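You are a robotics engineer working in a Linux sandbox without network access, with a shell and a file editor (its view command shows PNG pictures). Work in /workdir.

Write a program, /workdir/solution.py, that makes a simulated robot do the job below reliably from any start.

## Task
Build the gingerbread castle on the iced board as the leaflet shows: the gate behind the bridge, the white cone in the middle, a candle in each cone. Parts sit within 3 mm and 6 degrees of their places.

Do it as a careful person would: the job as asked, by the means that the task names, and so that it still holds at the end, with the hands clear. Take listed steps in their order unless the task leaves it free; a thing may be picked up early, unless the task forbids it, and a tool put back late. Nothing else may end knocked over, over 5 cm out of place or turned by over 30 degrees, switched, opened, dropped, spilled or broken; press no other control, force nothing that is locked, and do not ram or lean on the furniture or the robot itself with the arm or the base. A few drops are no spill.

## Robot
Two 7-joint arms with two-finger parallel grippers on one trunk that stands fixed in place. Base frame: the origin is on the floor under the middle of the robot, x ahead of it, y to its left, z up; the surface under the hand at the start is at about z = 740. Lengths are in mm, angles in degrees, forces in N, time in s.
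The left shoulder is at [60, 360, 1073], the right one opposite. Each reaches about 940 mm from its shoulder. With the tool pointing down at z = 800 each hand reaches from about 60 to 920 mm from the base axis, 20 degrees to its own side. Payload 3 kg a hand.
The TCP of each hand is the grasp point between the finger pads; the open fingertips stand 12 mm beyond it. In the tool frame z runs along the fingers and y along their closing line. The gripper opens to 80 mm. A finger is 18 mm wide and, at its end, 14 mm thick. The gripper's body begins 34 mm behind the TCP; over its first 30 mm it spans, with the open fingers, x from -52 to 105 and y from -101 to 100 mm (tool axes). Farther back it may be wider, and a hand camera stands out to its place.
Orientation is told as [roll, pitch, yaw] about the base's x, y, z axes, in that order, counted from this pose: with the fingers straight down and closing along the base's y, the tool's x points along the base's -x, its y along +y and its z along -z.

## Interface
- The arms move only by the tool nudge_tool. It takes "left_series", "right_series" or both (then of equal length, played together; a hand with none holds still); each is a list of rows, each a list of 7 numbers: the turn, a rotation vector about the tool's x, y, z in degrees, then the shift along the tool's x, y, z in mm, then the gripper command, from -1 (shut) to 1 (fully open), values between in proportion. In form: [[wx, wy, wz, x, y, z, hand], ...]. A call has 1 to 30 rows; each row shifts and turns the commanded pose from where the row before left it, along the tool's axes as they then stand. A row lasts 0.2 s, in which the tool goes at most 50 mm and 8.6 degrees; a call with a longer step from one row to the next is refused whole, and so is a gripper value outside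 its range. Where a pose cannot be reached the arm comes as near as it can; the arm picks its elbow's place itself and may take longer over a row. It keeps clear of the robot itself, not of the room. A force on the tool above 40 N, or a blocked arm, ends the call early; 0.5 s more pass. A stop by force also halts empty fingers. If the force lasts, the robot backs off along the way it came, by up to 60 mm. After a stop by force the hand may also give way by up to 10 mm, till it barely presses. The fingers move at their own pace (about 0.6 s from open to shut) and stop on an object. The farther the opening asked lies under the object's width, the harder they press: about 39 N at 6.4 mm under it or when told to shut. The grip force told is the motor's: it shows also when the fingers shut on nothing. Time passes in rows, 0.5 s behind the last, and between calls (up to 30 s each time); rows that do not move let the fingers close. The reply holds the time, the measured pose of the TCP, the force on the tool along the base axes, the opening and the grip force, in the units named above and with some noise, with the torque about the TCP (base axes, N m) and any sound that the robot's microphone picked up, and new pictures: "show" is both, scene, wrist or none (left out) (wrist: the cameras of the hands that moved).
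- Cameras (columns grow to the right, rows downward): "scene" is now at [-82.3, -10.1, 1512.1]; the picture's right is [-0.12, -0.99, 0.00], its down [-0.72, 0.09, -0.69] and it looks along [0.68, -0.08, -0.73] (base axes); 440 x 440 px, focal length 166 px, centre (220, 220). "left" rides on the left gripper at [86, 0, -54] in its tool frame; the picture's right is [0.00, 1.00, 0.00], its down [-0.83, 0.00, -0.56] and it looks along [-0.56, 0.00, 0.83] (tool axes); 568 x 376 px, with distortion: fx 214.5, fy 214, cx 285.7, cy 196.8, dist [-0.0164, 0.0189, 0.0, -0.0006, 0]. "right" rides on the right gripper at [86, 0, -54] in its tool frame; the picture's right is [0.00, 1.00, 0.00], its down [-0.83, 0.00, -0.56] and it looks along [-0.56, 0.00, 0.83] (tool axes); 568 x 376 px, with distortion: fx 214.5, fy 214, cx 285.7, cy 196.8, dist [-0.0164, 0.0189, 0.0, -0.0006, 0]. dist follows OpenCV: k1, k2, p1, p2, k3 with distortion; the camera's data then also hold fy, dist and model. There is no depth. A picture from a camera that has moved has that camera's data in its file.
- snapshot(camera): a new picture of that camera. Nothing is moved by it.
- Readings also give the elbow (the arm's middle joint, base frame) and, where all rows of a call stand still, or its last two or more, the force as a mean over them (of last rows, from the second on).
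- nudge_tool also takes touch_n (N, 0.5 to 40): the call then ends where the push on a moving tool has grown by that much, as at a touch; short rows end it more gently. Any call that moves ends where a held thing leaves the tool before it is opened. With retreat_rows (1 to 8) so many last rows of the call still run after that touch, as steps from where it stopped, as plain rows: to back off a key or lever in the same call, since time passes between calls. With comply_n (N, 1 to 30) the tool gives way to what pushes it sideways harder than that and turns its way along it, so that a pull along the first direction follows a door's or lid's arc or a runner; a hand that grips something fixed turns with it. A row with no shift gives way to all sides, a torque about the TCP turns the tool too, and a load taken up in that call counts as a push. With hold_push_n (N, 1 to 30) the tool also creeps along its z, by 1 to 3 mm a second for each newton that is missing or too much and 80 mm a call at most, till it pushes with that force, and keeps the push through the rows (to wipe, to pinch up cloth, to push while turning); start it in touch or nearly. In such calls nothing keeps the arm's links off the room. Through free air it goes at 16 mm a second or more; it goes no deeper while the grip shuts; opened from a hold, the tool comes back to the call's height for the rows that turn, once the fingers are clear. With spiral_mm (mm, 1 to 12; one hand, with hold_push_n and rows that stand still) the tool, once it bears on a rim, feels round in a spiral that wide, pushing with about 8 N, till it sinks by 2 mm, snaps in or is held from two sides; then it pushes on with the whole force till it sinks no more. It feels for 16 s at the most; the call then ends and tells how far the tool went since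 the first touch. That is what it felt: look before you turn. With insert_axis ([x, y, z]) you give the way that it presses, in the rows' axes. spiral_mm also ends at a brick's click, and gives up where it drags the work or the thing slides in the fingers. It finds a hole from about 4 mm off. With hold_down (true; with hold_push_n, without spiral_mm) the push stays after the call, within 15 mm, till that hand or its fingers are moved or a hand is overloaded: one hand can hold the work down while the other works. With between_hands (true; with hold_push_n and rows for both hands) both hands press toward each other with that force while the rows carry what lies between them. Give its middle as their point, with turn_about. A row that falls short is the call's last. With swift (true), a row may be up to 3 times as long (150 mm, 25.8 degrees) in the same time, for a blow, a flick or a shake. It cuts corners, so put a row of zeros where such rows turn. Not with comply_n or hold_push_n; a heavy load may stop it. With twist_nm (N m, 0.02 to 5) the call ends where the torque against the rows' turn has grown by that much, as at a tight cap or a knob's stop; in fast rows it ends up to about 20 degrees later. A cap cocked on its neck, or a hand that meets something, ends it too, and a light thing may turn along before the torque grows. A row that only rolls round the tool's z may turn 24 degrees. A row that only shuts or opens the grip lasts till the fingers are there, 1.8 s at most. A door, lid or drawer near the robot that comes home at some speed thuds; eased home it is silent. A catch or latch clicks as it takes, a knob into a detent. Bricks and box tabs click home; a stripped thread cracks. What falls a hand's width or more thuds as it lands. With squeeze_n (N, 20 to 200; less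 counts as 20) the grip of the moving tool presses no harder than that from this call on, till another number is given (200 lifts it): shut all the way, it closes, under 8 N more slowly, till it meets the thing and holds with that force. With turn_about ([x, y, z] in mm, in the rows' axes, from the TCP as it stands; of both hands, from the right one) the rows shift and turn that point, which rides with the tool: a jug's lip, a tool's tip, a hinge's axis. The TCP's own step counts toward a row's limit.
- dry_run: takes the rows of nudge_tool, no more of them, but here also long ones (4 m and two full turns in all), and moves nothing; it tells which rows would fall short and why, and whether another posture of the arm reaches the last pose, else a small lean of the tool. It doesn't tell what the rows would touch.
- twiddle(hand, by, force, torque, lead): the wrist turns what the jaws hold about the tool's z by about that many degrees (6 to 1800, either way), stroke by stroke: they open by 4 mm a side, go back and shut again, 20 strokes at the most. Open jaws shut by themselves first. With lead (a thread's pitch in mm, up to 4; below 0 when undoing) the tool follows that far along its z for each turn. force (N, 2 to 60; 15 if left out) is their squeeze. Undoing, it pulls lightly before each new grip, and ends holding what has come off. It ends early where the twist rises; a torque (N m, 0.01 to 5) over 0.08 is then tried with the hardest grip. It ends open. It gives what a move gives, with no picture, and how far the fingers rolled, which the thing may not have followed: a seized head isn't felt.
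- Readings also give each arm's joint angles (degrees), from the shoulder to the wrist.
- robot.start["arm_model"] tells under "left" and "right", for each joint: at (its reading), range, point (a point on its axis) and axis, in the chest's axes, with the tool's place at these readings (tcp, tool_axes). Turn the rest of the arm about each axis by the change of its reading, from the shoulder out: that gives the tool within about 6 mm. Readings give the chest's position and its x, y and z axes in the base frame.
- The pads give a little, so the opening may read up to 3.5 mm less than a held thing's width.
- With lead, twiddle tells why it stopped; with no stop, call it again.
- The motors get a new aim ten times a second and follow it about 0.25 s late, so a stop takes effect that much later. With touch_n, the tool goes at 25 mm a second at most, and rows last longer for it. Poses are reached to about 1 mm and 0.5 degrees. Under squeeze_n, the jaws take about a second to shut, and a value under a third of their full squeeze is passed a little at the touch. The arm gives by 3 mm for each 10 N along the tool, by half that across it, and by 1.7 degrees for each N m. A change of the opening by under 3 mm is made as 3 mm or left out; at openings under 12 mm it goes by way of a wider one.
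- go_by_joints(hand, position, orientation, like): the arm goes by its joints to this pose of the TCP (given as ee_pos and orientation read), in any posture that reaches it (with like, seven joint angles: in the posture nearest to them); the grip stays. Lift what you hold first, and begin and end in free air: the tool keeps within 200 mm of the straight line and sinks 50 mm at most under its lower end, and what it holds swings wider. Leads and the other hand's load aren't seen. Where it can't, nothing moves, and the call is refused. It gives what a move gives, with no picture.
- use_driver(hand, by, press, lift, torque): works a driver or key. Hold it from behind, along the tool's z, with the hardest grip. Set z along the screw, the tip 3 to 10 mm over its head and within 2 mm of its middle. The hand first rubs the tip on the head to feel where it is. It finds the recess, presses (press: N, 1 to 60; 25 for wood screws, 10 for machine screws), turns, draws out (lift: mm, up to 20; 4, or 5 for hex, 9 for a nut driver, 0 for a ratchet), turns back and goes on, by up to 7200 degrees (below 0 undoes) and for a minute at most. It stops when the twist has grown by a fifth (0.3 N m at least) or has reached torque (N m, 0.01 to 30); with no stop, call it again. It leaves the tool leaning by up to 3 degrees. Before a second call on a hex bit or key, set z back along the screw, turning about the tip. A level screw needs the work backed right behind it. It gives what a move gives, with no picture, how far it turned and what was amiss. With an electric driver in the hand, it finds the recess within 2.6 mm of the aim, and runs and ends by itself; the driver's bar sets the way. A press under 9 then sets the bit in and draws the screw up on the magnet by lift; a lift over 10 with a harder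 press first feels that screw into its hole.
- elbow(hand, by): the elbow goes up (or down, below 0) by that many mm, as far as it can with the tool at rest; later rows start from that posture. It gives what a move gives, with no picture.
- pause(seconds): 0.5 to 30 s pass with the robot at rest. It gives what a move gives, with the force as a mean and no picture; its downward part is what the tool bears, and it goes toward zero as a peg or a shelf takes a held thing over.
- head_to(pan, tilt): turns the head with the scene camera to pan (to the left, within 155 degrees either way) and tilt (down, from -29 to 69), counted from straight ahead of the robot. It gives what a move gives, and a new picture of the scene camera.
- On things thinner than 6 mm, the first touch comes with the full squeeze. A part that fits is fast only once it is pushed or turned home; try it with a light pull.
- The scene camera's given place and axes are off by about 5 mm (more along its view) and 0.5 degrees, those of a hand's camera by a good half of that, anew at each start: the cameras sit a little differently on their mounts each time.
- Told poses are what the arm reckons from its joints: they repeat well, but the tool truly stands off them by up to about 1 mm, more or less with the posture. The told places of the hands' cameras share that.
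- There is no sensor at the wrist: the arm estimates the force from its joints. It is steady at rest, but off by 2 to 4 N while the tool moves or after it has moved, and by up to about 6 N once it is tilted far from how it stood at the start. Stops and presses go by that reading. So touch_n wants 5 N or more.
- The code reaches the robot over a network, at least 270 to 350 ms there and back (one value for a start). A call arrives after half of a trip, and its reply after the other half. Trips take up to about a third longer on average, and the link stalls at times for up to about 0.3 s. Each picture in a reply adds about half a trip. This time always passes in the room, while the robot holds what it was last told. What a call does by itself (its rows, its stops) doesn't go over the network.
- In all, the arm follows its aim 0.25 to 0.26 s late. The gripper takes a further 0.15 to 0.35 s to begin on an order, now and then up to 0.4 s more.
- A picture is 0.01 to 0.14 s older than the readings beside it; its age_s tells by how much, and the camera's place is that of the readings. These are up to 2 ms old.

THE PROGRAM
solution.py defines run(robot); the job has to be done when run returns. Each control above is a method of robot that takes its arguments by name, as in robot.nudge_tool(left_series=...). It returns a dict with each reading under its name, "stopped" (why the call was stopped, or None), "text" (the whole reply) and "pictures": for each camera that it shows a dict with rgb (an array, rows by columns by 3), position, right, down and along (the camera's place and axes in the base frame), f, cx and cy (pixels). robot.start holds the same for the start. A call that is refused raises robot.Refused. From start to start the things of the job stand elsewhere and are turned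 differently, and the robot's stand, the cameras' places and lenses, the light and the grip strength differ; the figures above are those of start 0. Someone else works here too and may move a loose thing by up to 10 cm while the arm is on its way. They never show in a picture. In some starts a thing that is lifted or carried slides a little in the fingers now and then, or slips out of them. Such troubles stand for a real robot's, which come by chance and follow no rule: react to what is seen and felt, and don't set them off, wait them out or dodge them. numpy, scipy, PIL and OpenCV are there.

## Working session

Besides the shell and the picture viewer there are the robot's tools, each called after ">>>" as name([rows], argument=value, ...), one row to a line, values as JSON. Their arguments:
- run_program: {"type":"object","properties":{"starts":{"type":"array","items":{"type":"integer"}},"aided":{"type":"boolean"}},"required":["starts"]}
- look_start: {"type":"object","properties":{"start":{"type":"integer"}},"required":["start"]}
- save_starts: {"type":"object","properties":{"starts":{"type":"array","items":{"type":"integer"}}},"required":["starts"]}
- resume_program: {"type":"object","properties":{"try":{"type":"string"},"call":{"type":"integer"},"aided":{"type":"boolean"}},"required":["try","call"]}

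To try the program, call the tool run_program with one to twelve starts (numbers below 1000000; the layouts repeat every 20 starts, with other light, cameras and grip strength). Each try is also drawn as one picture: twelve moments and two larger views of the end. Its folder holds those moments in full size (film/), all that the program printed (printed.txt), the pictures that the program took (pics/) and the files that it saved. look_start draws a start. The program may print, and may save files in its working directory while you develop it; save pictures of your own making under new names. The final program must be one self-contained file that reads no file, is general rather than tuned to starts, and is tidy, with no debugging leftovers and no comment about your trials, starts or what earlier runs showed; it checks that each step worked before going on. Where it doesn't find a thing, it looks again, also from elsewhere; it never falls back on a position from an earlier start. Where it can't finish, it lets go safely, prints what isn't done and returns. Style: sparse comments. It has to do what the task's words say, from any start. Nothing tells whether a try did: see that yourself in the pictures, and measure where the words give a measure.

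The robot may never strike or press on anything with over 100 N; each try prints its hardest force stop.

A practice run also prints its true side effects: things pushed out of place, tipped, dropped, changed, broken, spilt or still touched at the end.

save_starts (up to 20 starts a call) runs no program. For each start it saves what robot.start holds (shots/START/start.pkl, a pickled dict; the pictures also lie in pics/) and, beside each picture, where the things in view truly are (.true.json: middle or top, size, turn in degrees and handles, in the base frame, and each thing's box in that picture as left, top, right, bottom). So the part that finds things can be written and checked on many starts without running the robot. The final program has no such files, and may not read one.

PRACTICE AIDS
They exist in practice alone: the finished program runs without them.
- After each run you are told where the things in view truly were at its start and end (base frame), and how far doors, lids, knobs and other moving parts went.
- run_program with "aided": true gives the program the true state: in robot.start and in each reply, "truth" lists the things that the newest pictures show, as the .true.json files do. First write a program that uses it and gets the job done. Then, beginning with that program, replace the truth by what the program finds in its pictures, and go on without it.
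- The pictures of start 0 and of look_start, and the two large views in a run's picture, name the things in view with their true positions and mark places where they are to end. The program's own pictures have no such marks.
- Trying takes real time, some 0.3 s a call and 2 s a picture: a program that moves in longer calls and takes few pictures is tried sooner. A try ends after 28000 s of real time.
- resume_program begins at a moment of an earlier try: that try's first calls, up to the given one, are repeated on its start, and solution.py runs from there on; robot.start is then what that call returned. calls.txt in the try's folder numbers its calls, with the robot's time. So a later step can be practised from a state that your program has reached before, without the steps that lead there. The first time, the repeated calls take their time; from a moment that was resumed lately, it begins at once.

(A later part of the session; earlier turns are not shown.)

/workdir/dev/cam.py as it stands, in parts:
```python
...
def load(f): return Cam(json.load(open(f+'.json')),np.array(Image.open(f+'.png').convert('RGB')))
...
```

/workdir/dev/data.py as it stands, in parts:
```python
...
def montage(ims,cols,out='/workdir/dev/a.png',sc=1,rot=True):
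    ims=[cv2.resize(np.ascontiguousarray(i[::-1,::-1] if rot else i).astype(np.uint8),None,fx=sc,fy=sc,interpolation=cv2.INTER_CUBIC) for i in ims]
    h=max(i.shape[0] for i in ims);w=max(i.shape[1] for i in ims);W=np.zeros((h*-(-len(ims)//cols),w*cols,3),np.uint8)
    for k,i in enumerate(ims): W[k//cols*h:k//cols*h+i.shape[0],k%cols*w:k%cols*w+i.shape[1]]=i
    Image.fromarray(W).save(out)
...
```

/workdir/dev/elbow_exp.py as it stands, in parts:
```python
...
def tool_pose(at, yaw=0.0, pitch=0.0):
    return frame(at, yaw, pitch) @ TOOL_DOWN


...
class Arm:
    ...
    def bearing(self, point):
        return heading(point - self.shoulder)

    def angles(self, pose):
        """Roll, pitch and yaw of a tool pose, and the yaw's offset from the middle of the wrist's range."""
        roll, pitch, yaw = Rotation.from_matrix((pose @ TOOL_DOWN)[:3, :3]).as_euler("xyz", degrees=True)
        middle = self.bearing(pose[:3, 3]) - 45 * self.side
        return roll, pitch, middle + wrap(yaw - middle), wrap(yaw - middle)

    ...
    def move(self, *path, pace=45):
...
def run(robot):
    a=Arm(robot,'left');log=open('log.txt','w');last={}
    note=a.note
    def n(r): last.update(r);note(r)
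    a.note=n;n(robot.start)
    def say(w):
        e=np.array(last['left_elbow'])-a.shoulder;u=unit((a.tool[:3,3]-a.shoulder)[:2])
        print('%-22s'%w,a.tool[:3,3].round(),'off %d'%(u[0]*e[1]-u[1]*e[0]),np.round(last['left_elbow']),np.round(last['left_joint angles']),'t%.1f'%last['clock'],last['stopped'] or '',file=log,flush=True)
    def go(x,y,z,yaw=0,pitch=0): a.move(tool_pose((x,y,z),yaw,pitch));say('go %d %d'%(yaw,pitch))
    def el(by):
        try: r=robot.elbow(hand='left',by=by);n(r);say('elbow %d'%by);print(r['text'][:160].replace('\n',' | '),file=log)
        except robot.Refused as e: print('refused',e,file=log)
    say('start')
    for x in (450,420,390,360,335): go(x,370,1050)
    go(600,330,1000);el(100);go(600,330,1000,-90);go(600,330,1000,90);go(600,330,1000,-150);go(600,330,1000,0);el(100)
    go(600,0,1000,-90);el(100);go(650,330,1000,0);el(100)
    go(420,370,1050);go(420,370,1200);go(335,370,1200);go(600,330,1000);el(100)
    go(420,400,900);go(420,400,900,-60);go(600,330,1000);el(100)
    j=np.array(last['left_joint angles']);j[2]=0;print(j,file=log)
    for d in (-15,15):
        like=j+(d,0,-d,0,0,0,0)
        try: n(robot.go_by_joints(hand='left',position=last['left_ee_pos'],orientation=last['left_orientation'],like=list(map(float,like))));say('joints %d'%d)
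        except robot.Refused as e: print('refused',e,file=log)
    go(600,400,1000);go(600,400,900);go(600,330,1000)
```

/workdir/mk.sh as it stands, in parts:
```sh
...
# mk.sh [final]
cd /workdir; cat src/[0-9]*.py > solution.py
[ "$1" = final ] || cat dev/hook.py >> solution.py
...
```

View /workdir/dev/b.png

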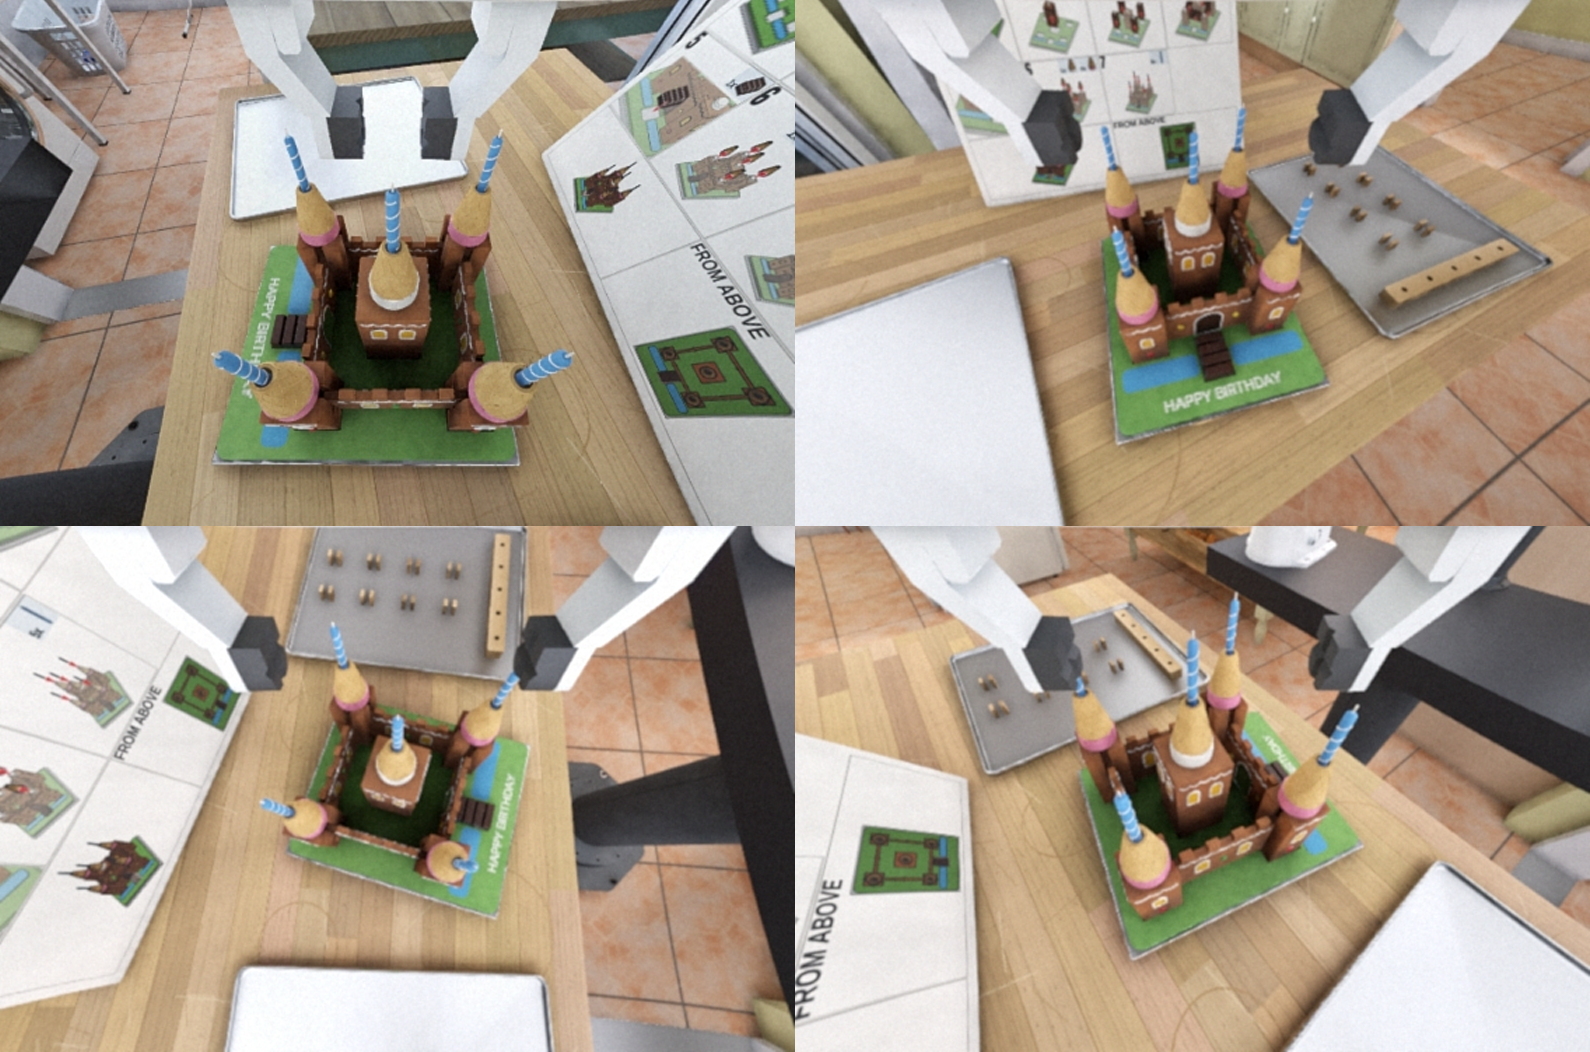

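View /workdir/dev/a.png

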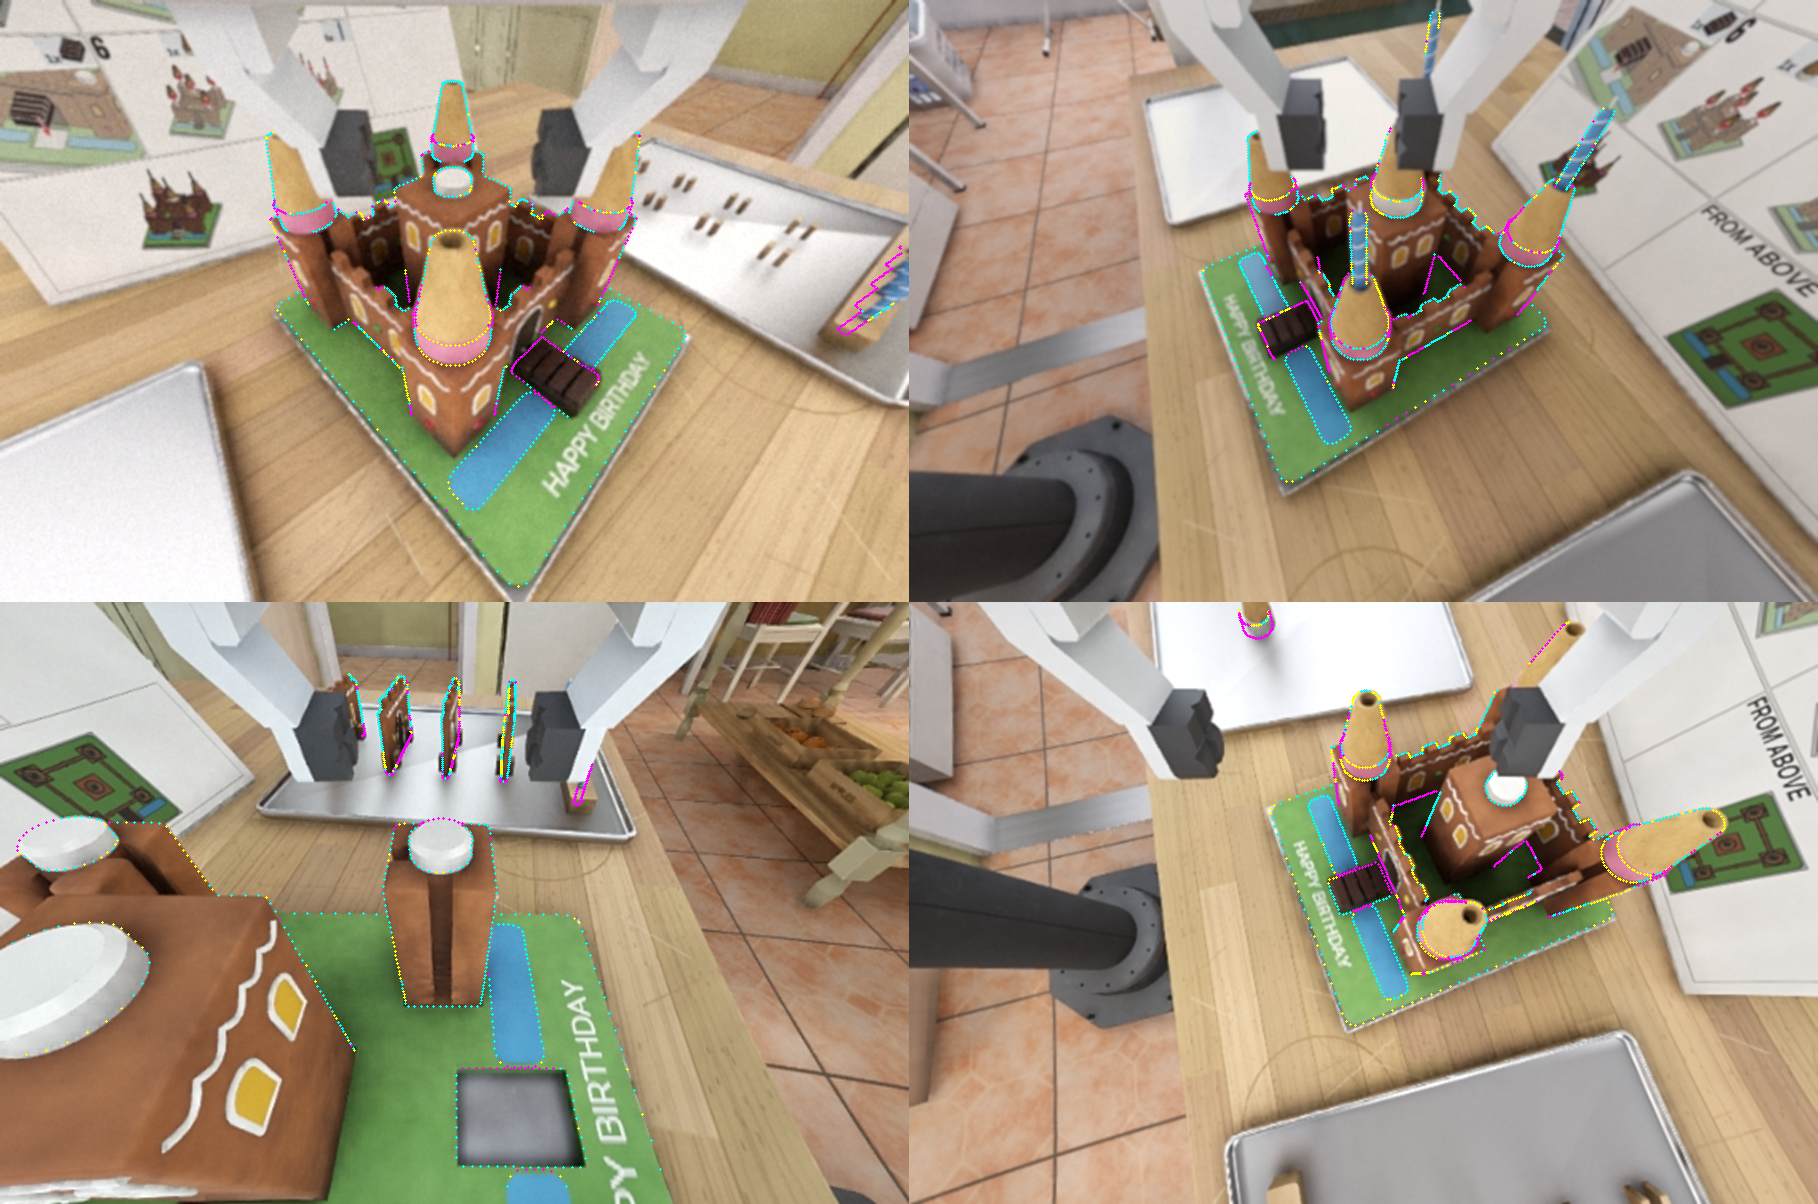

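```bash
cd /workdir && ls runs/002_start1/pics runs/003_start0/pics runs/004_start0/pics | head -80; ls pics dev/*.png
```

```text
runs/002_start1/pics:
000_left.json
000_left.png
000_right.json
000_right.png
000_scene.json
000_scene.png

runs/003_start0/pics:
000_left.json
000_left.png
000_right.json
000_right.png
000_scene.json
000_scene.png
002_right.json
002_right.png
004_right.json
004_right.png
007_right.json
007_right.png
009_right.json
009_right.png
013_right.json
013_right.png
015_right.json
015_right.png
019_right.json
019_right.png
021_right.json
021_right.png
023_left.json
023_left.png
026_left.json
026_left.png
030_left.json
030_left.png
033_left.json
033_left.png

runs/004_start0/pics:
000_left.json
000_left.png
000_right.json
000_right.png
000_scene.json
000_scene.png
002_right.json
002_right.png
004_right.json
004_right.png
007_right.json
007_right.png
009_right.json
009_right.png
011_right.json
011_right.png
014_right.json
014_right.png
016_right.json
016_right.png
020_right.json
020_right.png
022_right.json
022_right.png
025_right.json
025_right.png
027_right.json
027_right.png
030_right.json
030_right.png
032_right.json
032_right.png
035_right.json
035_right.png
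040_left.json
040_left.png
042_left.json
042_left.png
045_left.json
dev/a.png
dev/b.png
dev/m.png

pics:
```

```bash
cd /workdir && python3 -c "
exec(open('dev/data.py').read())
fs=sorted(glob.glob('runs/003_start0/pics/*_right.png'))[1:]
montage([np.array(Image.open(f).convert('RGB')) for f in fs],3,sc=1.0)"
```

```text
(no output)
```

View /workdir/dev/a.png

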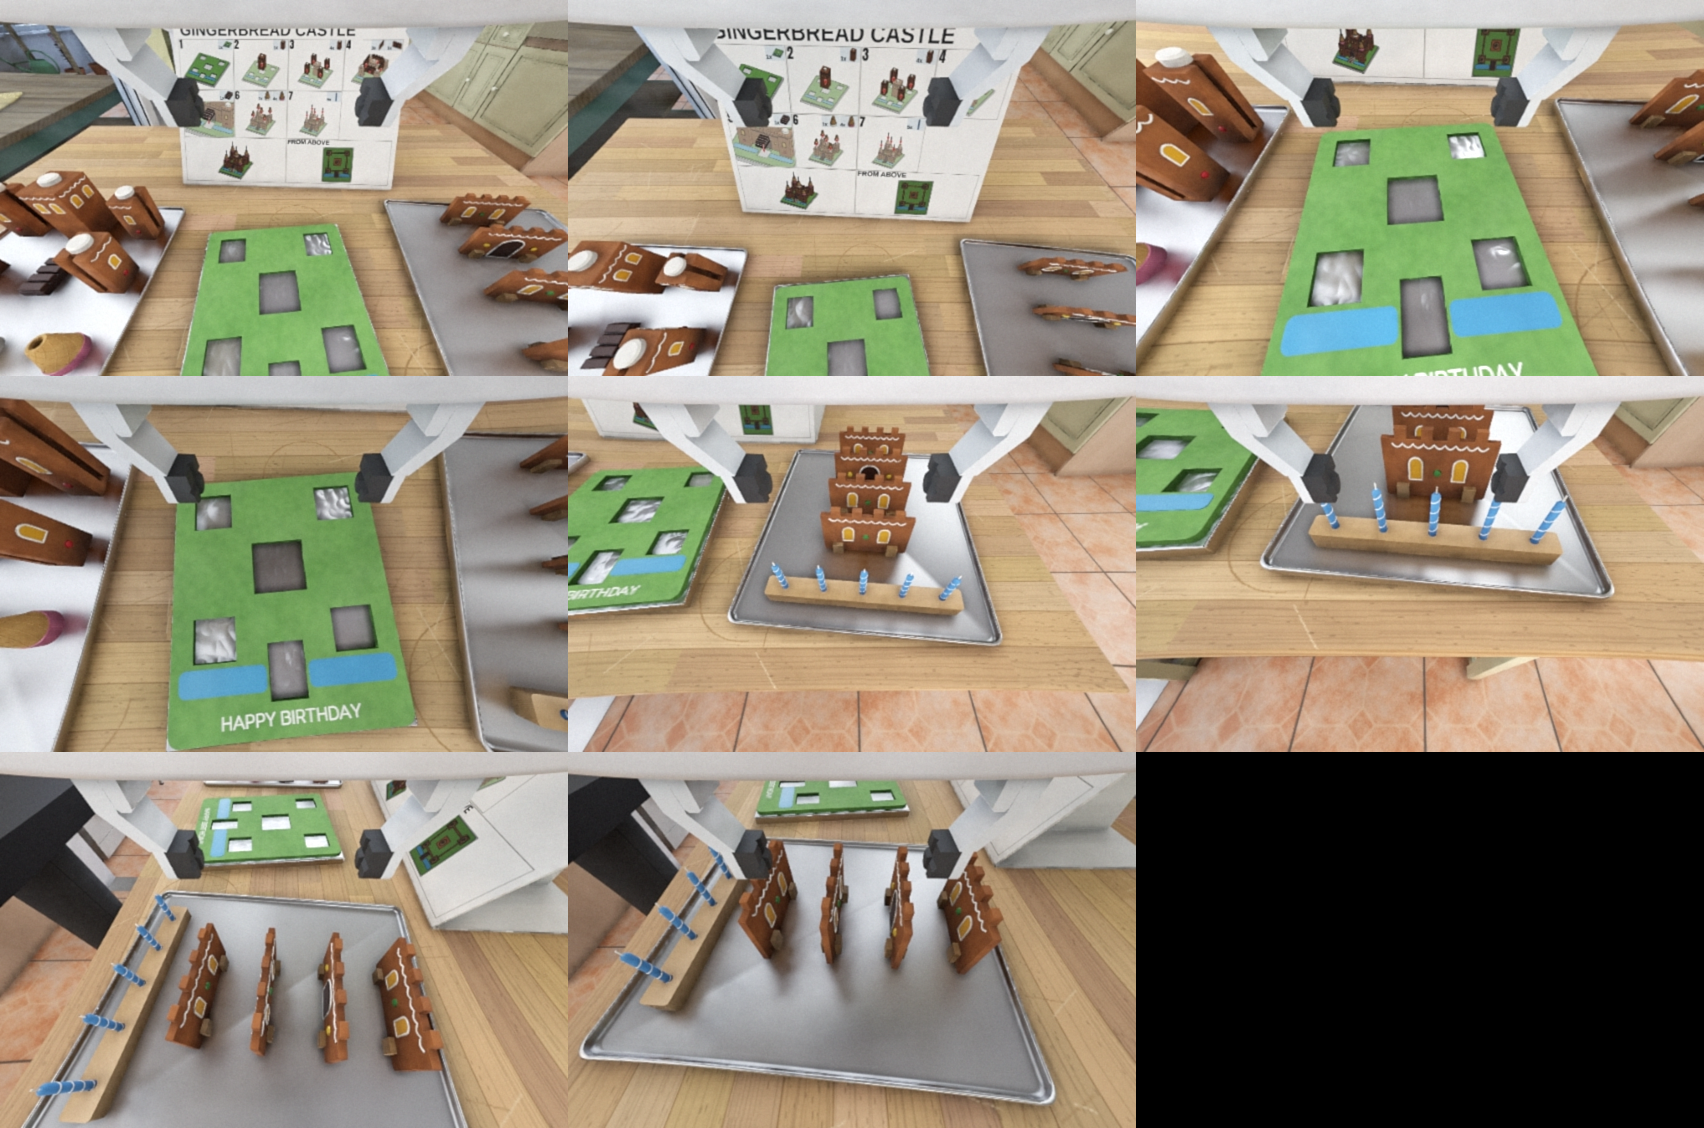

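```bash
cd /workdir && cat runs/011_start16/log.txt | cut -c1-200; grep look runs/010_start23/log.txt | cut -c1-150 | head -20; python3 - <<'E'
import pickle,numpy as np
s=pickle.load(open('/workdir/shots/0/start.pkl','rb'))
import pprint; pprint.pprint(s['arm_model']['left'],width=200)
E
```

```text
start                  [ 480.  402. 1066.] off 0 [  21.  357. 1397.] [ -5. -21.  -0. 142.  -0.  59.  -6.] t0.0 
go 0 0                 [ 449.  370. 1050.] off -5 [  -7.  353. 1392.] [ -4. -27.   2. 149.   1.  58.  -2.] t1.5 
go 0 0                 [ 421.  370. 1051.] off -6 [ -39.  351. 1384.] [ -4. -32.   2. 153.   1.  59.  -2.] t3.0 
go 0 0                 [ 390.  370. 1050.] off -5 [ -73.  350. 1371.] [ -3. -39.   2. 158.   1.  61.  -3.] t4.4 
go 0 0                 [ 360.  370. 1050.] off -6 [-109.  348. 1352.] [ -3. -46.   1. 162.   1.  64.  -3.] t5.9 
go 0 0                 [ 335.  370. 1050.] off -6 [-138.  347. 1332.] [ -3. -52.   1. 165.   1.  67.  -3.] t7.3 
go 0 0                 [600. 330. 999.] off 1 [ 162.  356. 1383.] [ -2.   4.   5. 125.  -0.  51.   3.] t10.0 
elbow 100              [ 599.  331. 1000.] off 1 [ 161.  356. 1383.] [ -2.   4.   5. 125.  -0.  51.   3.] t11.1 
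clock: 11.1 | left_ee_pos: [599.4, 330.6, 999.7] | left_orientation: [0.0, 0.0, 0.0] | left_ft_force: [-1.7, -1.1, -0.3] | left_ft_torque: [0.07, -0.36, -0.05] | left_ope
go -90 0               [ 601.  330. 1000.] off 2 [ 163.  357. 1383.] [ -4.   4.   8. 125.  -1.  51. -86.] t14.8 
go 90 0                [ 600.  330. 1000.] off 0 [ 162.  355. 1383.] [  1.   4.   2. 125.  -0.  51.  94.] t20.7 
go -150 0              [ 601.  329. 1000.] off 2 [ 162.  357. 1383.] [  -5.    4.    9.  125.   -0.   51. -147.] t29.0 
go 0 0                 [ 600.  330. 1000.] off 1 [ 162.  356. 1383.] [ -1.   4.   4. 125.   0.  51.   4.] t34.1 
elbow 100              [ 600.  330. 1000.] off 1 [ 162.  356. 1383.] [ -1.   4.   4. 125.   0.  51.   4.] t35.2 
clock: 35.2 | left_ee_pos: [600.2, 330.1, 999.6] | left_orientation: [-0.2, 0.0, 0.4] | left_ft_force: [0.9, -1.2, -1.8] | left_ft_torque: [0.1, 0.06, -0.03] | left_openi
go -90 0               [ 602.    7. 1000.] off 34 [ 237.  286. 1337.] [ 14.  22.  22. 101.  -8.  58. -50.] t38.9 
elbow 100              [ 602.    6. 1000.] off 34 [ 237.  286. 1338.] [ 13.  22.  22. 102.  -8.  58. -50.] t40.0 
clock: 40.0 | left_ee_pos: [601.9, 6.5, 999.6] | left_orientation: [-0.3, -1.3, -87.7] | left_ft_force: [-0.6, 6.4, 0.4] | left_ft_torque: [-0.89, -0.1, 0.54] | left_open
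  look 1 right [569.9 -57.3 898.7] [  0.1  -5.1 -34.6] open 80.1 t=7 elb [ 221. -267. 1341.]
  look 2 right [ 544.8 -128.9  893. ] [ -0.  -14.6  25.6] open 80.1 t=11 elb [ 195. -314. 1367.]
  look 3 right [ 614.4 -153.   899.1] [-0.3 -5.  85.6] open 80.1 t=15 elb [ 250. -342. 1338.]
  look 4 right [ 508.8 -397.5  952.2] [ 0.1 -4.8 -4.5] open 80.1 t=21 elb [ 100. -354. 1397.]
  look 5 right [ 607.2 -412.4  960. ] [ 0.1 19.9 55.1] open 80.1 t=26 elb [ 216. -376. 1359.]
  look 6 right [ 594.5 -367.9  955.5] [ -0.1   9.9 -64.5] open 80.1 t=32 elb [ 189. -371. 1373.]
  look 7 left [ 554.2 -112.4  898.7] [ 0.1 -4.9 20.8] open 80.1 t=43 elb [ 273.  229. 1283.]
  look 8 left [547.2 -37.6 893.8] [ -0.3 -15.1 -39.1] open 80.1 t=48 elb [ 264.  300. 1321.]
  look 9 left [621.9 -30.8 898.7] [  0.2  -4.9 -99.4] open 80.1 t=52 elb [ 330.  326. 1253.]
  look 10 left [509.2 248.7 953.9] [ -0.2  -4.8 -13.8] open 80.1 t=58 elb [  98.  309. 1393.]
  look 11 left [608.7 231.5 959.1] [  0.4  20.3 -73.6] open 80.1 t=62 elb [ 246.  384. 1340.]
  look 12 left [582.1 193.8 955.3] [ 0.1 10.3 45.9] open 80.1 t=68 elb [ 206.  364. 1365.]
  look 13 left [677.2 226.3 889.4] [  0.3  -0.1 -87.1] open 70.0 t=78 elb [ 298.  436. 1284.]
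  look 14 left [678.2 226.2 888.9] [ -0.2  -0.1 -87.6] open 70.0 t=89 elb [ 299.  433. 1284.]
  look 15 left [677.5 226.3 832.3] [ -0.2  -0.1 -87.6] open 70.0 t=94 elb [ 319.  432. 1258.]
  look 16 left [ 615.5 -113.3  949. ] [ -0.1   0.2 -80.7] open 48.0 t=103 elb [ 325.  258. 1234.]
  look 17 left [ 614.7 -112.1  859.5] [  0.4   0.1 -80.6] open 48.0 t=106 elb [ 342.  254. 1200.]
  look 18 left [ 614.3 -112.6  897.4] [  0.2  -0.3 -80.6] open 62.0 t=116 elb [ 334.  258. 1218.]
  look 19 right [602.3 131.7 869.2] [ 0.   0.  92.6] open 57.0 t=127 elb [ 298. -200. 1229.]
  look 20 right [602.4 132.  811.5] [ 0.   0.  92.6] open 57.0 t=132 elb [ 309. -191. 1200.]
{'at': [5.57, 1.52, 0.22, 123.9, 0.02, 54.61, 5.76],
 'axis': [[0.0, 0.0, -1.0], [0.0971, 0.9953, 0.0], [-0.0264, 0.0026, -0.9997], [0.101, 0.9949, -0.0001], [-0.8108, 0.0823, 0.5795], [0.1008, 0.9949, -0.0004], [0.0004, 0.0003, 1.0]],
 'point': [[60.0, 360.0, 0.0], [60.0, 360.0, 0.0], [68.3, 359.2, 315.9], [150.4, 350.9, 313.7], [509.3, 314.4, 158.4], [509.3, 314.4, 158.4], [596.8, 305.5, 51.4]],
 'range': [[-164.0, 164.0], [-99.0, 99.0], [-164.0, 164.0], [6.0, 174.0], [-164.0, 164.0], [-33.0, 179.0], [-209.0, 119.0]],
 'slides': [False, False, False, False, False, False, False],
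 'tcp': [596.8, 305.5, -48.6],
 'tool_axes': [[-1.0, 0.0004, 0.0004], [0.0004, 1.0, -0.0003], [-0.0004, -0.0003, -1.0]]}
```

```bash
cd /workdir && python3 - <<'E'
s=open('dev/elbow_exp.py').read()
s=s[:s.index("    say('start')")]
s+='''
    def gj(d,pos=None,ori=None):
        j=np.array(last['left_joint angles']);T=a.tool if pos is None else tool_pose(pos,ori)
        az=a.bearing(T[:3,3]);j[0]=-az+d;j[2]=-d;j[4]=0;j[6]=a.angles(T)[2]-az
        try:
            r=robot.go_by_joints(hand='left',position=last['left_ee_pos'] if pos is None else list(pos),orientation=last['left_orientation'] if pos is None else [0,0,ori],like=list(map(float,j)));n(r);say('joints %d'%d)
            print('   like',j.round(),last['left_orientation'],last['left_ft_force'],[l for l in r['text'].split('\\n') if not l.startswith(('left_','right_','clock','chest','head'))],file=log)
        except robot.Refused as e: print('refused',e,file=log)
    def tr(f,*x):
        try: f(*x)
        except Trouble as e: say('TROUBLE');print(e,last['text'][-400:],file=log)
    b=Arm(robot,'right');b.move(tool_pose((335,-370,1050)))
    say('start')
    def drift(): tr(go,554,-112,1000,20);tr(go,620,-30,1000,-100);tr(go,660,226,1000,-87)
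    drift();el(100);print(last['left_orientation'],last['left_ft_force'],file=log);tr(go,660,226,1000,-87);el(100);tr(go,660,226,1000,-87)
    drift();gj(0);tr(go,660,226,1000,-87);tr(go,660,300,900,-87);tr(go,660,300,1000,-87);gj(20);gj(-20);gj(0)
    drift();tr(go,620,-30,1000,-100);gj(0,(680,300,1000),-87);gj(0,(450,330,1000),60);gj(0,(620,-30,1000),-100);gj(0,(760,300,950),0);gj(15)
'''
open('solution.py','w').write(s)
E
python3 -m py_compile solution.py; rm -rf __pycache__
```

```text
(no output)
```

>>> run_program(starts=[16], aided=true)

```text
start 16: the program ran to its end; ended at 70 s after 27 calls; force stops 0; side effects: none; picture: runs/012_start16/film.png
truly, at the start (base frame, mm): iced cake board middle [500.0, 10.0, 749.0], turned -85.0 degrees; big gingerbread tower middle [647.0, 354.0, 800.0], turned -90.0 degrees; grooved gingerbread tower middle [648.0, 444.0, 790.0], turned -90.0 degrees; grooved gingerbread tower middle [647.0, 264.0, 790.0], turned -90.0 degrees; grooved gingerbread tower middle [568.0, 445.0, 790.0], turned 0.0 degrees; grooved gingerbread tower middle [567.0, 265.0, 790.0], turned 90.0 degrees; gingerbread gate panel middle [578.0, -274.0, 777.0], turned -87.0 degrees; gingerbread window panel middle [636.0, -271.0, 777.0], turned -87.0 degrees; gingerbread window panel middle [520.0, -278.0, 777.0], turned -87.0 degrees; gingerbread window panel middle [462.0, -281.0, 777.0], turned -87.0 degrees; pink wafer cone middle [491.0, 445.0, 769.0], turned -90.0 degrees; pink wafer cone middle [490.0, 265.0, 769.0], turned -90.0 degrees; pink wafer cone middle [418.0, 446.0, 769.0], turned -90.0 degrees; pink wafer cone middle [417.0, 356.0, 769.0], turned -90.0 degrees; white wafer cone middle [490.0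, 355.0, 769.0], turned -90.0 degrees; chocolate bridge middle [567.0, 355.0, 752.0], turned -90.0 degrees
truly, at the end (base frame, mm): iced cake board middle [500.0, 10.0, 749.0], turned -85.0 degrees; big gingerbread tower middle [647.0, 354.0, 800.0], turned -90.0 degrees; grooved gingerbread tower middle [648.0, 444.0, 790.0], turned -90.0 degrees; grooved gingerbread tower middle [647.0, 264.0, 790.0], turned -90.0 degrees; grooved gingerbread tower middle [568.0, 445.0, 790.0], turned 0.0 degrees; grooved gingerbread tower middle [567.0, 265.0, 790.0], turned 90.0 degrees; gingerbread gate panel middle [578.0, -274.0, 777.0], turned -87.0 degrees; gingerbread window panel middle [636.0, -271.0, 777.0], turned -87.0 degrees; gingerbread window panel middle [520.0, -278.0, 777.0], turned -87.0 degrees; gingerbread window panel middle [462.0, -281.0, 777.0], turned -87.0 degrees; pink wafer cone middle [491.0, 445.0, 769.0], turned -90.0 degrees; birthday candle middle [392.0, -205.0, 772.0], turned -87.0 degrees; pink wafer cone middle [490.0, 265.0, 769.0], turned -90.0 degrees; birthday candle middle [394.0, -245.0, 772.0], turned -87.0 degrees; pink wafer cone middle [418.0, 446.0, 769.0], turned -90.0 degrees; birthday candle middle [397.0, -285.0, 772.0], turned -87.0 degrees
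```

```bash
cd /workdir && cat runs/012_start16/log.txt | cut -c1-260
```

```text
start                  [ 480.  402. 1066.] off 0 [  21.  357. 1397.] [ -5. -21.  -0. 142.  -0.  59.  -6.] t0.0 
go 20 0                [ 553. -113. 1000.] off 41 [ 247.  239. 1312.] [ 24.  29.  24.  91. -13.  63.  71.] t6.8 
go -100 0              [ 620.  -30. 1000.] off 79 [ 285.  300. 1301.] [  1.  34.  42.  91. -24.  65. -52.] t11.0 
go -87 0               [ 658.  226. 1000.] off 55 [ 232.  378. 1350.] [-24.  19.  40. 109. -15.  57. -64.] t13.7 
elbow 100              [ 659.  226. 1000.] off 23 [ 224.  347. 1355.] [ -5.  16.  18. 109.  -6.  56. -70.] t15.3 
clock: 15.3 | left_ee_pos: [658.9, 226.3, 999.6] | left_orientation: [0.0, 0.1, -86.6] | left_ft_force: [-1.0, -1.6, -0.7] | left_ft_torque: [0.11, -0.13, 0.01] | left_op
[0.0, 0.1, -86.6] [-1.0, -1.6, -0.7]
go -87 0               [ 660.  226. 1001.] off 23 [ 224.  347. 1355.] [ -5.  16.  19. 109.  -6.  56. -70.] t16.7 
elbow 100              [ 660.  226. 1001.] off 23 [ 224.  347. 1355.] [ -5.  16.  19. 109.  -6.  56. -70.] t17.9 
clock: 17.9 | left_ee_pos: [659.9, 226.3, 1000.6] | left_orientation: [0.0, 0.1, -87.1] | left_ft_force: [-0.4, -1.7, -0.8] | left_ft_torque: [0.1, -0.08, 0.06] | left_op
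go -87 0               [ 660.  225. 1000.] off 23 [ 225.  347. 1355.] [ -5.  16.  19. 109.  -6.  56. -70.] t19.3 
go 20 0                [ 554. -112. 1002.] off 23 [ 234.  226. 1315.] [32. 28. 14. 91. -7. 62. 68.] t23.4 
go -100 0              [620. -30. 999.] off 54 [ 270.  280. 1310.] [ 10.  30.  30.  91. -16.  63. -56.] t27.8 
go -87 0               [ 660.  226. 1000.] off 30 [ 226.  354. 1354.] [ -9.  17.  23. 109.  -8.  56. -70.] t30.4 
joints 0               [ 659.  225. 1000.] off 1 [ 220.  326. 1356.] [ 11.  15.   1. 109.  -0.  56. -74.] t32.1 
   like [ 13.  17.   0. 109.   0.  56. -75.] [-0.1, -0.1, -87.2] [-0.4, -1.1, -0.8] []
go -87 0               [ 661.  227. 1000.] off 1 [ 221.  326. 1355.] [ 11.  16.   2. 109.  -0.  56. -74.] t33.6 
go -87 0               [659. 300. 899.] off 0 [ 254.  340. 1335.] [  6.  22.  -0. 116.   0.  42. -81.] t35.4 
go -87 0               [ 660.  299. 1001.] off 0 [ 212.  345. 1362.] [  6.  13.   0. 112.   0.  55. -81.] t37.3 
joints 20              [ 660.  300. 1001.] off -16 [ 211.  328. 1361.] [ 20.  14. -15. 112.   5.  55. -84.] t38.7 
   like [ 26.  13. -20. 112.   0.  55. -81.] [0.1, -0.2, -86.8] [-0.9, -1.2, -0.8] []
joints -20             [ 660.  300. 1000.] off 16 [ 214.  361. 1361.] [ -8.  14.  15. 112.  -4.  55. -78.] t40.7 
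   like [-14.  14.  20. 112.   0.  55. -81.] [0.2, 0.0, -86.9] [0.3, -1.1, -0.9] []
joints 0               [ 660.  300. 1000.] off 0 [ 213.  345. 1361.] [  6.  13.   0. 112.  -0.  55. -81.] t42.1 
   like [  6.  14.   0. 112.   0.  55. -81.] [0.2, 0.0, -86.9] [-1.1, -1.9, -1.1] []
go 20 0                [ 553. -112.  999.] off 5 [ 221.  213. 1316.] [41. 27.  3. 91. -2. 62. 65.] t46.2 
go -100 0              [ 621.  -30. 1000.] off 33 [ 258.  263. 1314.] [ 19.  28.  19.  91. -10.  62. -59.] t50.6 
go -87 0               [660. 226. 999.] off 15 [ 223.  339. 1355.] [  1.  16.  12. 109.  -4.  56. -72.] t53.1 
go -100 0              [ 620.  -30. 1000.] off 35 [ 260.  264. 1313.] [ 18.  29.  20.  91. -10.  63. -59.] t55.7 
joints 0               [ 680.  301. 1001.] off 7 [ 230.  351. 1352.] [  1.  17.   5. 107.  -2.  56. -80.] t57.3 
   like [  6.  29.   0.  91.   0.  63. -81.] [-0.1, 0.0, -86.9] [-0.6, -2.8, -0.9] []
joints 0               [ 450.  330. 1000.] off -57 [  15.  306. 1392.] [-20. -24.  25. 153.  13.  50.  54.] t61.5 
   like [  4.  17.   0. 107.   0.  56.  64.] [-0.1, -0.1, 60.2] [0.2, -1.6, -0.6] []
joints 0               [ 620.  -30. 1000.] off 1 [ 240.  237. 1317.] [ 34.  27.   1.  91.  -1.  62. -65.] t65.3 
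   like [ 35. -24.   0. 153.   0.  50. -65.] [0.0, -0.1, -100.2] [-0.3, -0.8, 0.6] []
joints 0               [760. 301. 950.] off 0 [ 304.  339. 1289.] [ 5. 34. -0. 88. -0. 58.  5.] t68.1 
   like [ 5. 27.  0. 91.  0. 62.  5.] [0.1, -0.1, 0.1] [-0.6, -3.7, -0.5] []
joints 15              [760. 300. 950.] off -22 [ 302.  317. 1288.] [ 14.  34. -11.  88.   7.  58.   1.] t69.4 
   like [ 20.  34. -15.  88.   0.  58.   5.] [0.1, -0.1, 0.0] [-0.8, -2.2, -0.9] []
```

```bash
cd /workdir
sed -n '19,44p;117,160p' runs/010_start36/log.txt | cut -c1-170
```

```text
PLAN 0 keep left direct cost 0.0 grasp 0 [ 0.  -0.8] [  0.  -84.9] short 0.0 0.1s
  look 14 left [647.7 354.3 889.3] [-0.1  0.1 -1. ] open 69.1 t=85 elb [ 250.  485. 1307.]
      fit keep [ 0.1  0.   0.1 -0.  -0.   0.4] q0.91 n157 sd [0.2 0.1 0.2 0.  0.  0.4] T(d[-0.6 -1.1 -0.6] yaw-90 tilt0)
    feel False err [ 0.1 -0.2 -0.6] [0.1 0.1 0. ] F [-0.2, 0.3, 1.0]
  look 15 left [647.7 355.  831.7] [-0.1  0.1 -0.5] open 69.1 t=90 elb [ 275.  491. 1281.]
      fit keep [-0.2 -0.3 -0.1 -0.  -0.   0.2] q0.83 n149 sd [0.2 0.1 0.1 0.  0.  0.3] T(d[-0.4 -0.7 -0.5] yaw-90 tilt0)
  look 16 left [523.4  11.9 948.7] [  0.   0. -85.] open 47.7 t=100 elb [ 288.  397. 1304.]
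      fit keep [-0.1 -0.  -2.4 -0.   0.3 -0. ] q0.37 n135 sd [0.6 0.2 0.5 0.2 0.6 0.5] T(d[ -0.4  -0.2 -22.9] yaw-175 tilt0)
      fit board [-0.2  0.7  0.   0.   0.  -0. ] q0.84 n458 sd [0.1 0.1 0.2 0.1 0.1 0.1] T(d[-1.  -0.9 -0. ] yaw-85 tilt0)
  look 17 left [523.   12.5 860.3] [  0.1  -0.1 -85. ] open 47.7 t=104 elb [ 321.  386. 1268.]
      fit keep [ 0.   0.   1.   0.1 -0.5  0. ] q0.42 n130 sd [0.5 0.2 0.6 0.2 0.6 0.5] T(d[ -1.   -0.6 -21.5] yaw-175 tilt0)
      fit board [-0.2 -0.1  0.3  0.   0.   0. ] q0.86 n432 sd [0.1 0.1 0.1 0.1 0.1 0. ] T(d[-0.9 -1.1 -0.3] yaw-85 tilt0)
    near err [ 0.4 -0.8  7.8] [-0.5 -0.3 -0.2]
    stop left stopped in row 3 (left hand): the force on the tool passed its limit at 44 N (the readings are from after the stop) [] [-1.5, 0.4, 1.4] t=106
TROUBLE the left arm was stopped: stopped in row 3 (left hand): the force on the tool passed its limit at 44 N (the readings are from after the stop); the commanded pose 
  look 18 left [646.7 354.7 948.2] [ 0.2  0.1 -0.3] open 47.9 t=113 elb [ 225.  470. 1333.]
      fit keep [ 0.4 -0.  12.3  0.1  1.1  0. ] q0.56 n145 sd [0.3 0.1 0.7 0.2 0.4 0.4] T(d[ 0.5 -0.7 -3.1] yaw-90 tilt0)
  look 19 left [648.1 354.2 854.3] [-0.1 -0.7 -0.2] open 47.9 t=116 elb [ 265.  489. 1293.]
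      fit keep [ 0.6  0.   2.4 -0.  -0.9 -0.1] q0.89 n145 sd [0.3 0.1 0.1 0.1 0.2 0.3] T(d[-0.6 -1.   0.2] yaw-90 tilt1)
    near err [-0.3  0.4  0.1] [-0.1 -0.2 -0. ]
    near err [ 0.2 -0.6  0.4] [-0.   0.3 -0.1]
    stop left stopped in row 3 (left hand): touch [] [-2.5, -0.4, 2.7] t=121
    feel True err [-0.1  0.5  1.8] [-0.1 -0.2 -0. ] F [-2.5, -0.4, 2.7]
  look 20 left [648.5 354.9 888.4] [ 0.3 -0.1 -0.3] open 61.7 t=126 elb [ 251.  480. 1309.]
      fit keep [ 0.4  1.   0.2 -0.  -0.1  0.1] q0.92 n158 sd [0.3 0.3 0.3 0.2 0.2 0.4] T(d[-0.6 -0.8 -0.7] yaw-90 tilt0)
PLAN 0 keep left direct cost 0.0 grasp 0 [ -0.  -90.3] [  0.  -84.9] short 0.0 0.0s
PLAN 1 tower left direct cost 0.0 grasp 0 [  0.  -90.4] [ -0.  -84.6] short 0.0 0.1s
  look 41 left [647.1 265.2 868.7] [ -0.1  -0.2 -90.1] open 58.0 t=270 elb [ 280.  454. 1295.]
      fit tower [-0.1 -0.  -0.1 -0.  -0.   0.1] q0.81 n133 sd [0.4 0.1 0.3 0.  0.  0.5] T(d[ 0.2 -1.  -0.4] yaw-90 tilt0)
    feel False err [ 0.3 -0.3  0.2] [ 0.1 -0.2  0.4] F [-0.1, -1.1, 1.9]
  look 42 left [647.1 264.8 812.2] [ -0.1  -0.3 -90.6] open 58.0 t=274 elb [ 305.  459. 1265.]
      fit tower [ 0.1 -0.1  0.2  0.  -0.  -0.2] q0.76 n113 sd [0.3 0.1 0.2 0.  0.  0.5] T(d[ 0.3 -1.  -0.6] yaw-90 tilt0)
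  look 43 left [455.5  69.1 958.6] [  0.3  -0.5 -84.8] open 35.7 t=284 elb [ 148.  345. 1387.]
      fit tower [ 0.3 -0.1 -3.3  0.1 -2.2 -0. ] q0.30 n95 sd [0.8 0.2 0.7 0.3 1.  0.5] T(d[ -0.5   0.4 -16.3] yaw-85 tilt1)
      fit board [-0.9  0.1  0.3  0.   0.  -0. ] q0.82 n473 sd [0.2 0.1 0.2 0.1 0.1 0.1] T(d[-0.5 -1.8 -0.3] yaw-85 tilt0)
  look 44 left [456.   67.5 838.5] [  0.1   1.9 -84.4] open 35.7 t=287 elb [ 254.  351. 1336.]
      fit tower [-0.   0.  -2.1  0.   2.4  0. ] q0.43 n84 sd [1.1 0.2 2.  0.3 1.5 0.5] T(d[ -0.8   1.5 -18.3] yaw-84 tilt3)
      fit board [ 0.6 -0.5  0.3 -0.  -0.   0.1] q0.72 n259 sd [0.2 0.1 0.1 0.1 0.1 0.1] T(d[ 0.  -1.1 -0.3] yaw-85 tilt0)
  look 45 left [456.1  66.7 837.4] [  0.3  -0.8 -84.7] open 35.7 t=290 elb [ 255.  356. 1335.]
      fit tower [-0.4 -0.  -1.1  0.1  3.8 -0. ] q0.44 n80 sd [1.2 0.2 1.7 0.3 1.6 0.5] T(d[  0.1   1.4 -19.3] yaw-84 tilt4)
      fit board [-0.1 -0.   0.5  0.   0.  -0. ] q0.71 n266 sd [0.1 0.1 0.1 0.1 0.1 0.1] T(d[ 0.1 -1.2 -0.5] yaw-85 tilt0)
    stop left stopped in row 1 (left hand): the force on the tool passed its limit at 41 N (the readings are from after the stop) [] [-0.6, 0.8, 4.9] t=294
  look 46 left [456.1  68.2 837.5] [  0.4  -3.9 -84.9] open 35.7 t=294 elb [ 255.  363. 1335.]
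      fit tower [-1.  -0.1 -1.5  0.1  3.3 -0. ] q0.46 n73 sd [1.1 0.2 0.7 0.3 1.4 0.5] T(d[  0.1   1.7 -19.9] yaw-85 tilt3)
      fit board [-0.2 -0.   0.2  0.   0.   0. ] q0.71 n277 sd [0.2 0.1 0.1 0.1 0.1 0.1] T(d[ 0.1 -1.4 -0.2] yaw-85 tilt0)
  look 47 left [456.3  68.7 838.1] [  0.7  -7.4 -85. ] open 35.7 t=296 elb [ 256.  370. 1334.]
      fit tower [ 1.  -0.   1.7  0.1  2.1 -0. ] q0.44 n81 sd [1.  0.2 0.7 0.3 1.5 0.5] T(d[ -0.1   0.8 -18.7] yaw-85 tilt2)
      fit board [ 0.1  0.2  0.4 -0.   0.  -0. ] q0.71 n290 sd [0.1 0.1 0.1 0.1 0.1 0.1] T(d[-0.1 -1.3 -0.4] yaw-85 tilt0)
    stop left stopped in row 3 (left hand): the force on the tool passed its limit at 52 N (the readings are from after the stop) [] [-0.1, 2.2, 6.8] t=299
TROUBLE the left arm was stopped: stopped in row 3 (left hand): the force on the tool passed its limit at 52 N (the readings are from after the stop); the commanded pose 
  look 48 left [646.9 264.7 949.7] [  0.3  -9.9 -90.5] open 35.7 t=304 elb [ 243.  486. 1312.]
      fit tower [0.5 0.1 0.3 0.  2.  0. ] q0.34 n89 sd [0.9 0.2 1.4 0.3 1.3 0.5] T(d[ -0.7  -0.6 -19. ] yaw-90 tilt2)
  look 49 left [647.8 263.9 825. ] [  1.  -11.6 -90.8] open 35.7 t=308 elb [ 294.  498. 1254.]
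      fit tower [ 0.8 -0.1  1.9  0.2 -0.2 -0.1] q0.48 n93 sd [0.6 0.2 0.5 0.3 1.1 0.5] T(d[  0.3  -0.7 -16.3] yaw-90 tilt0)
    stop left stopped in row 3 (left hand): the force on the tool passed its limit at 44 N (the readings are from after the stop) [] [-0.8, 0.6, 5.8] t=310
TROUBLE the left arm was stopped: stopped in row 3 (left hand): the force on the tool passed its limit at 44 N (the readings are from after the stop); the commanded pose 
  look 50 left [647.  264.  896.7] [  0.6 -11.5 -90.7] open 35.7 t=314 elb [ 263.  493. 1291.]
      fit tower [ 0.3 -0.  -2.9  0.2 -1.5 -0. ] q0.41 n80 sd [1.1 0.2 1.8 0.3 1.5 0.5] T(d[ -0.6  -1.2 -19.8] yaw-90 tilt1)
  look 51 left [648.3 264.1 824.8] [  1.2 -10.4 -90.8] open 35.9 t=318 elb [ 294.  494. 1257.]
      fit tower [-0.3  0.1  1.1  0.2  0.1 -0. ] q0.46 n91 sd [0.6 0.2 0.6 0.3 1.3 0.5] T(d[ -0.1  -1.2 -17.8] yaw-91 tilt1)
    stop left stopped in row 3 (left hand): the force on the tool passed its limit at 49 N (the readings are from after the stop) [] [-2.1, 0.1, 8.1] t=319
TROUBLE the left arm was stopped: stopped in row 3 (left hand): the force on the tool passed its limit at 49 N (the readings are from after the stop); the commanded pose 
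  look 52 left [645.7 264.3 894.8] [  1.1  -9.9 -90.6] open 35.9 t=324 elb [ 263.  487. 1295.]
      fit tower [-0.3  0.1 -1.6  0.2 -0.8 -0. ] q0.38 n87 sd [0.9 0.2 2.5 0.2 1.2 0.5] T(d[  0.5  -1.3 -19.5] yaw-91 tilt1)
  look 53 left [647.9 262.5 824.6] [  1.6  -9.9 -90.7] open 35.9 t=327 elb [ 295.  490. 1259.]
      fit tower [ 0.2  0.   0.7  0.2 -0.1 -0.1] q0.45 n89 sd [0.6 0.2 0.6 0.3 1.3 0.5] T(d[ -0.8  -0.6 -18.6] yaw-91 tilt1)
  look 54 left [647.9 262.7 824.3] [  2.1  -9.3 -91.4] open 35.9 t=330 elb [ 295.  489. 1260.]
      fit tower [-0.4  0.1 -0.7  0.2 -0.   0. ] q0.52 n84 sd [0.6 0.2 0.5 0.3 1.2 0.5] T(d[ -0.   -0.6 -20. ] yaw-91 tilt0)
    stop left stopped in row 3 (left hand): the force on the tool passed its limit at 46 N (the readings are from after the stop) [] [-2.1, 0.7, 8.8] t=331
TROUBLE the left arm was stopped: stopped in row 3 (left hand): the force on the tool passed its limit at 46 N (the readings are from after the stop); the commanded pose 
```

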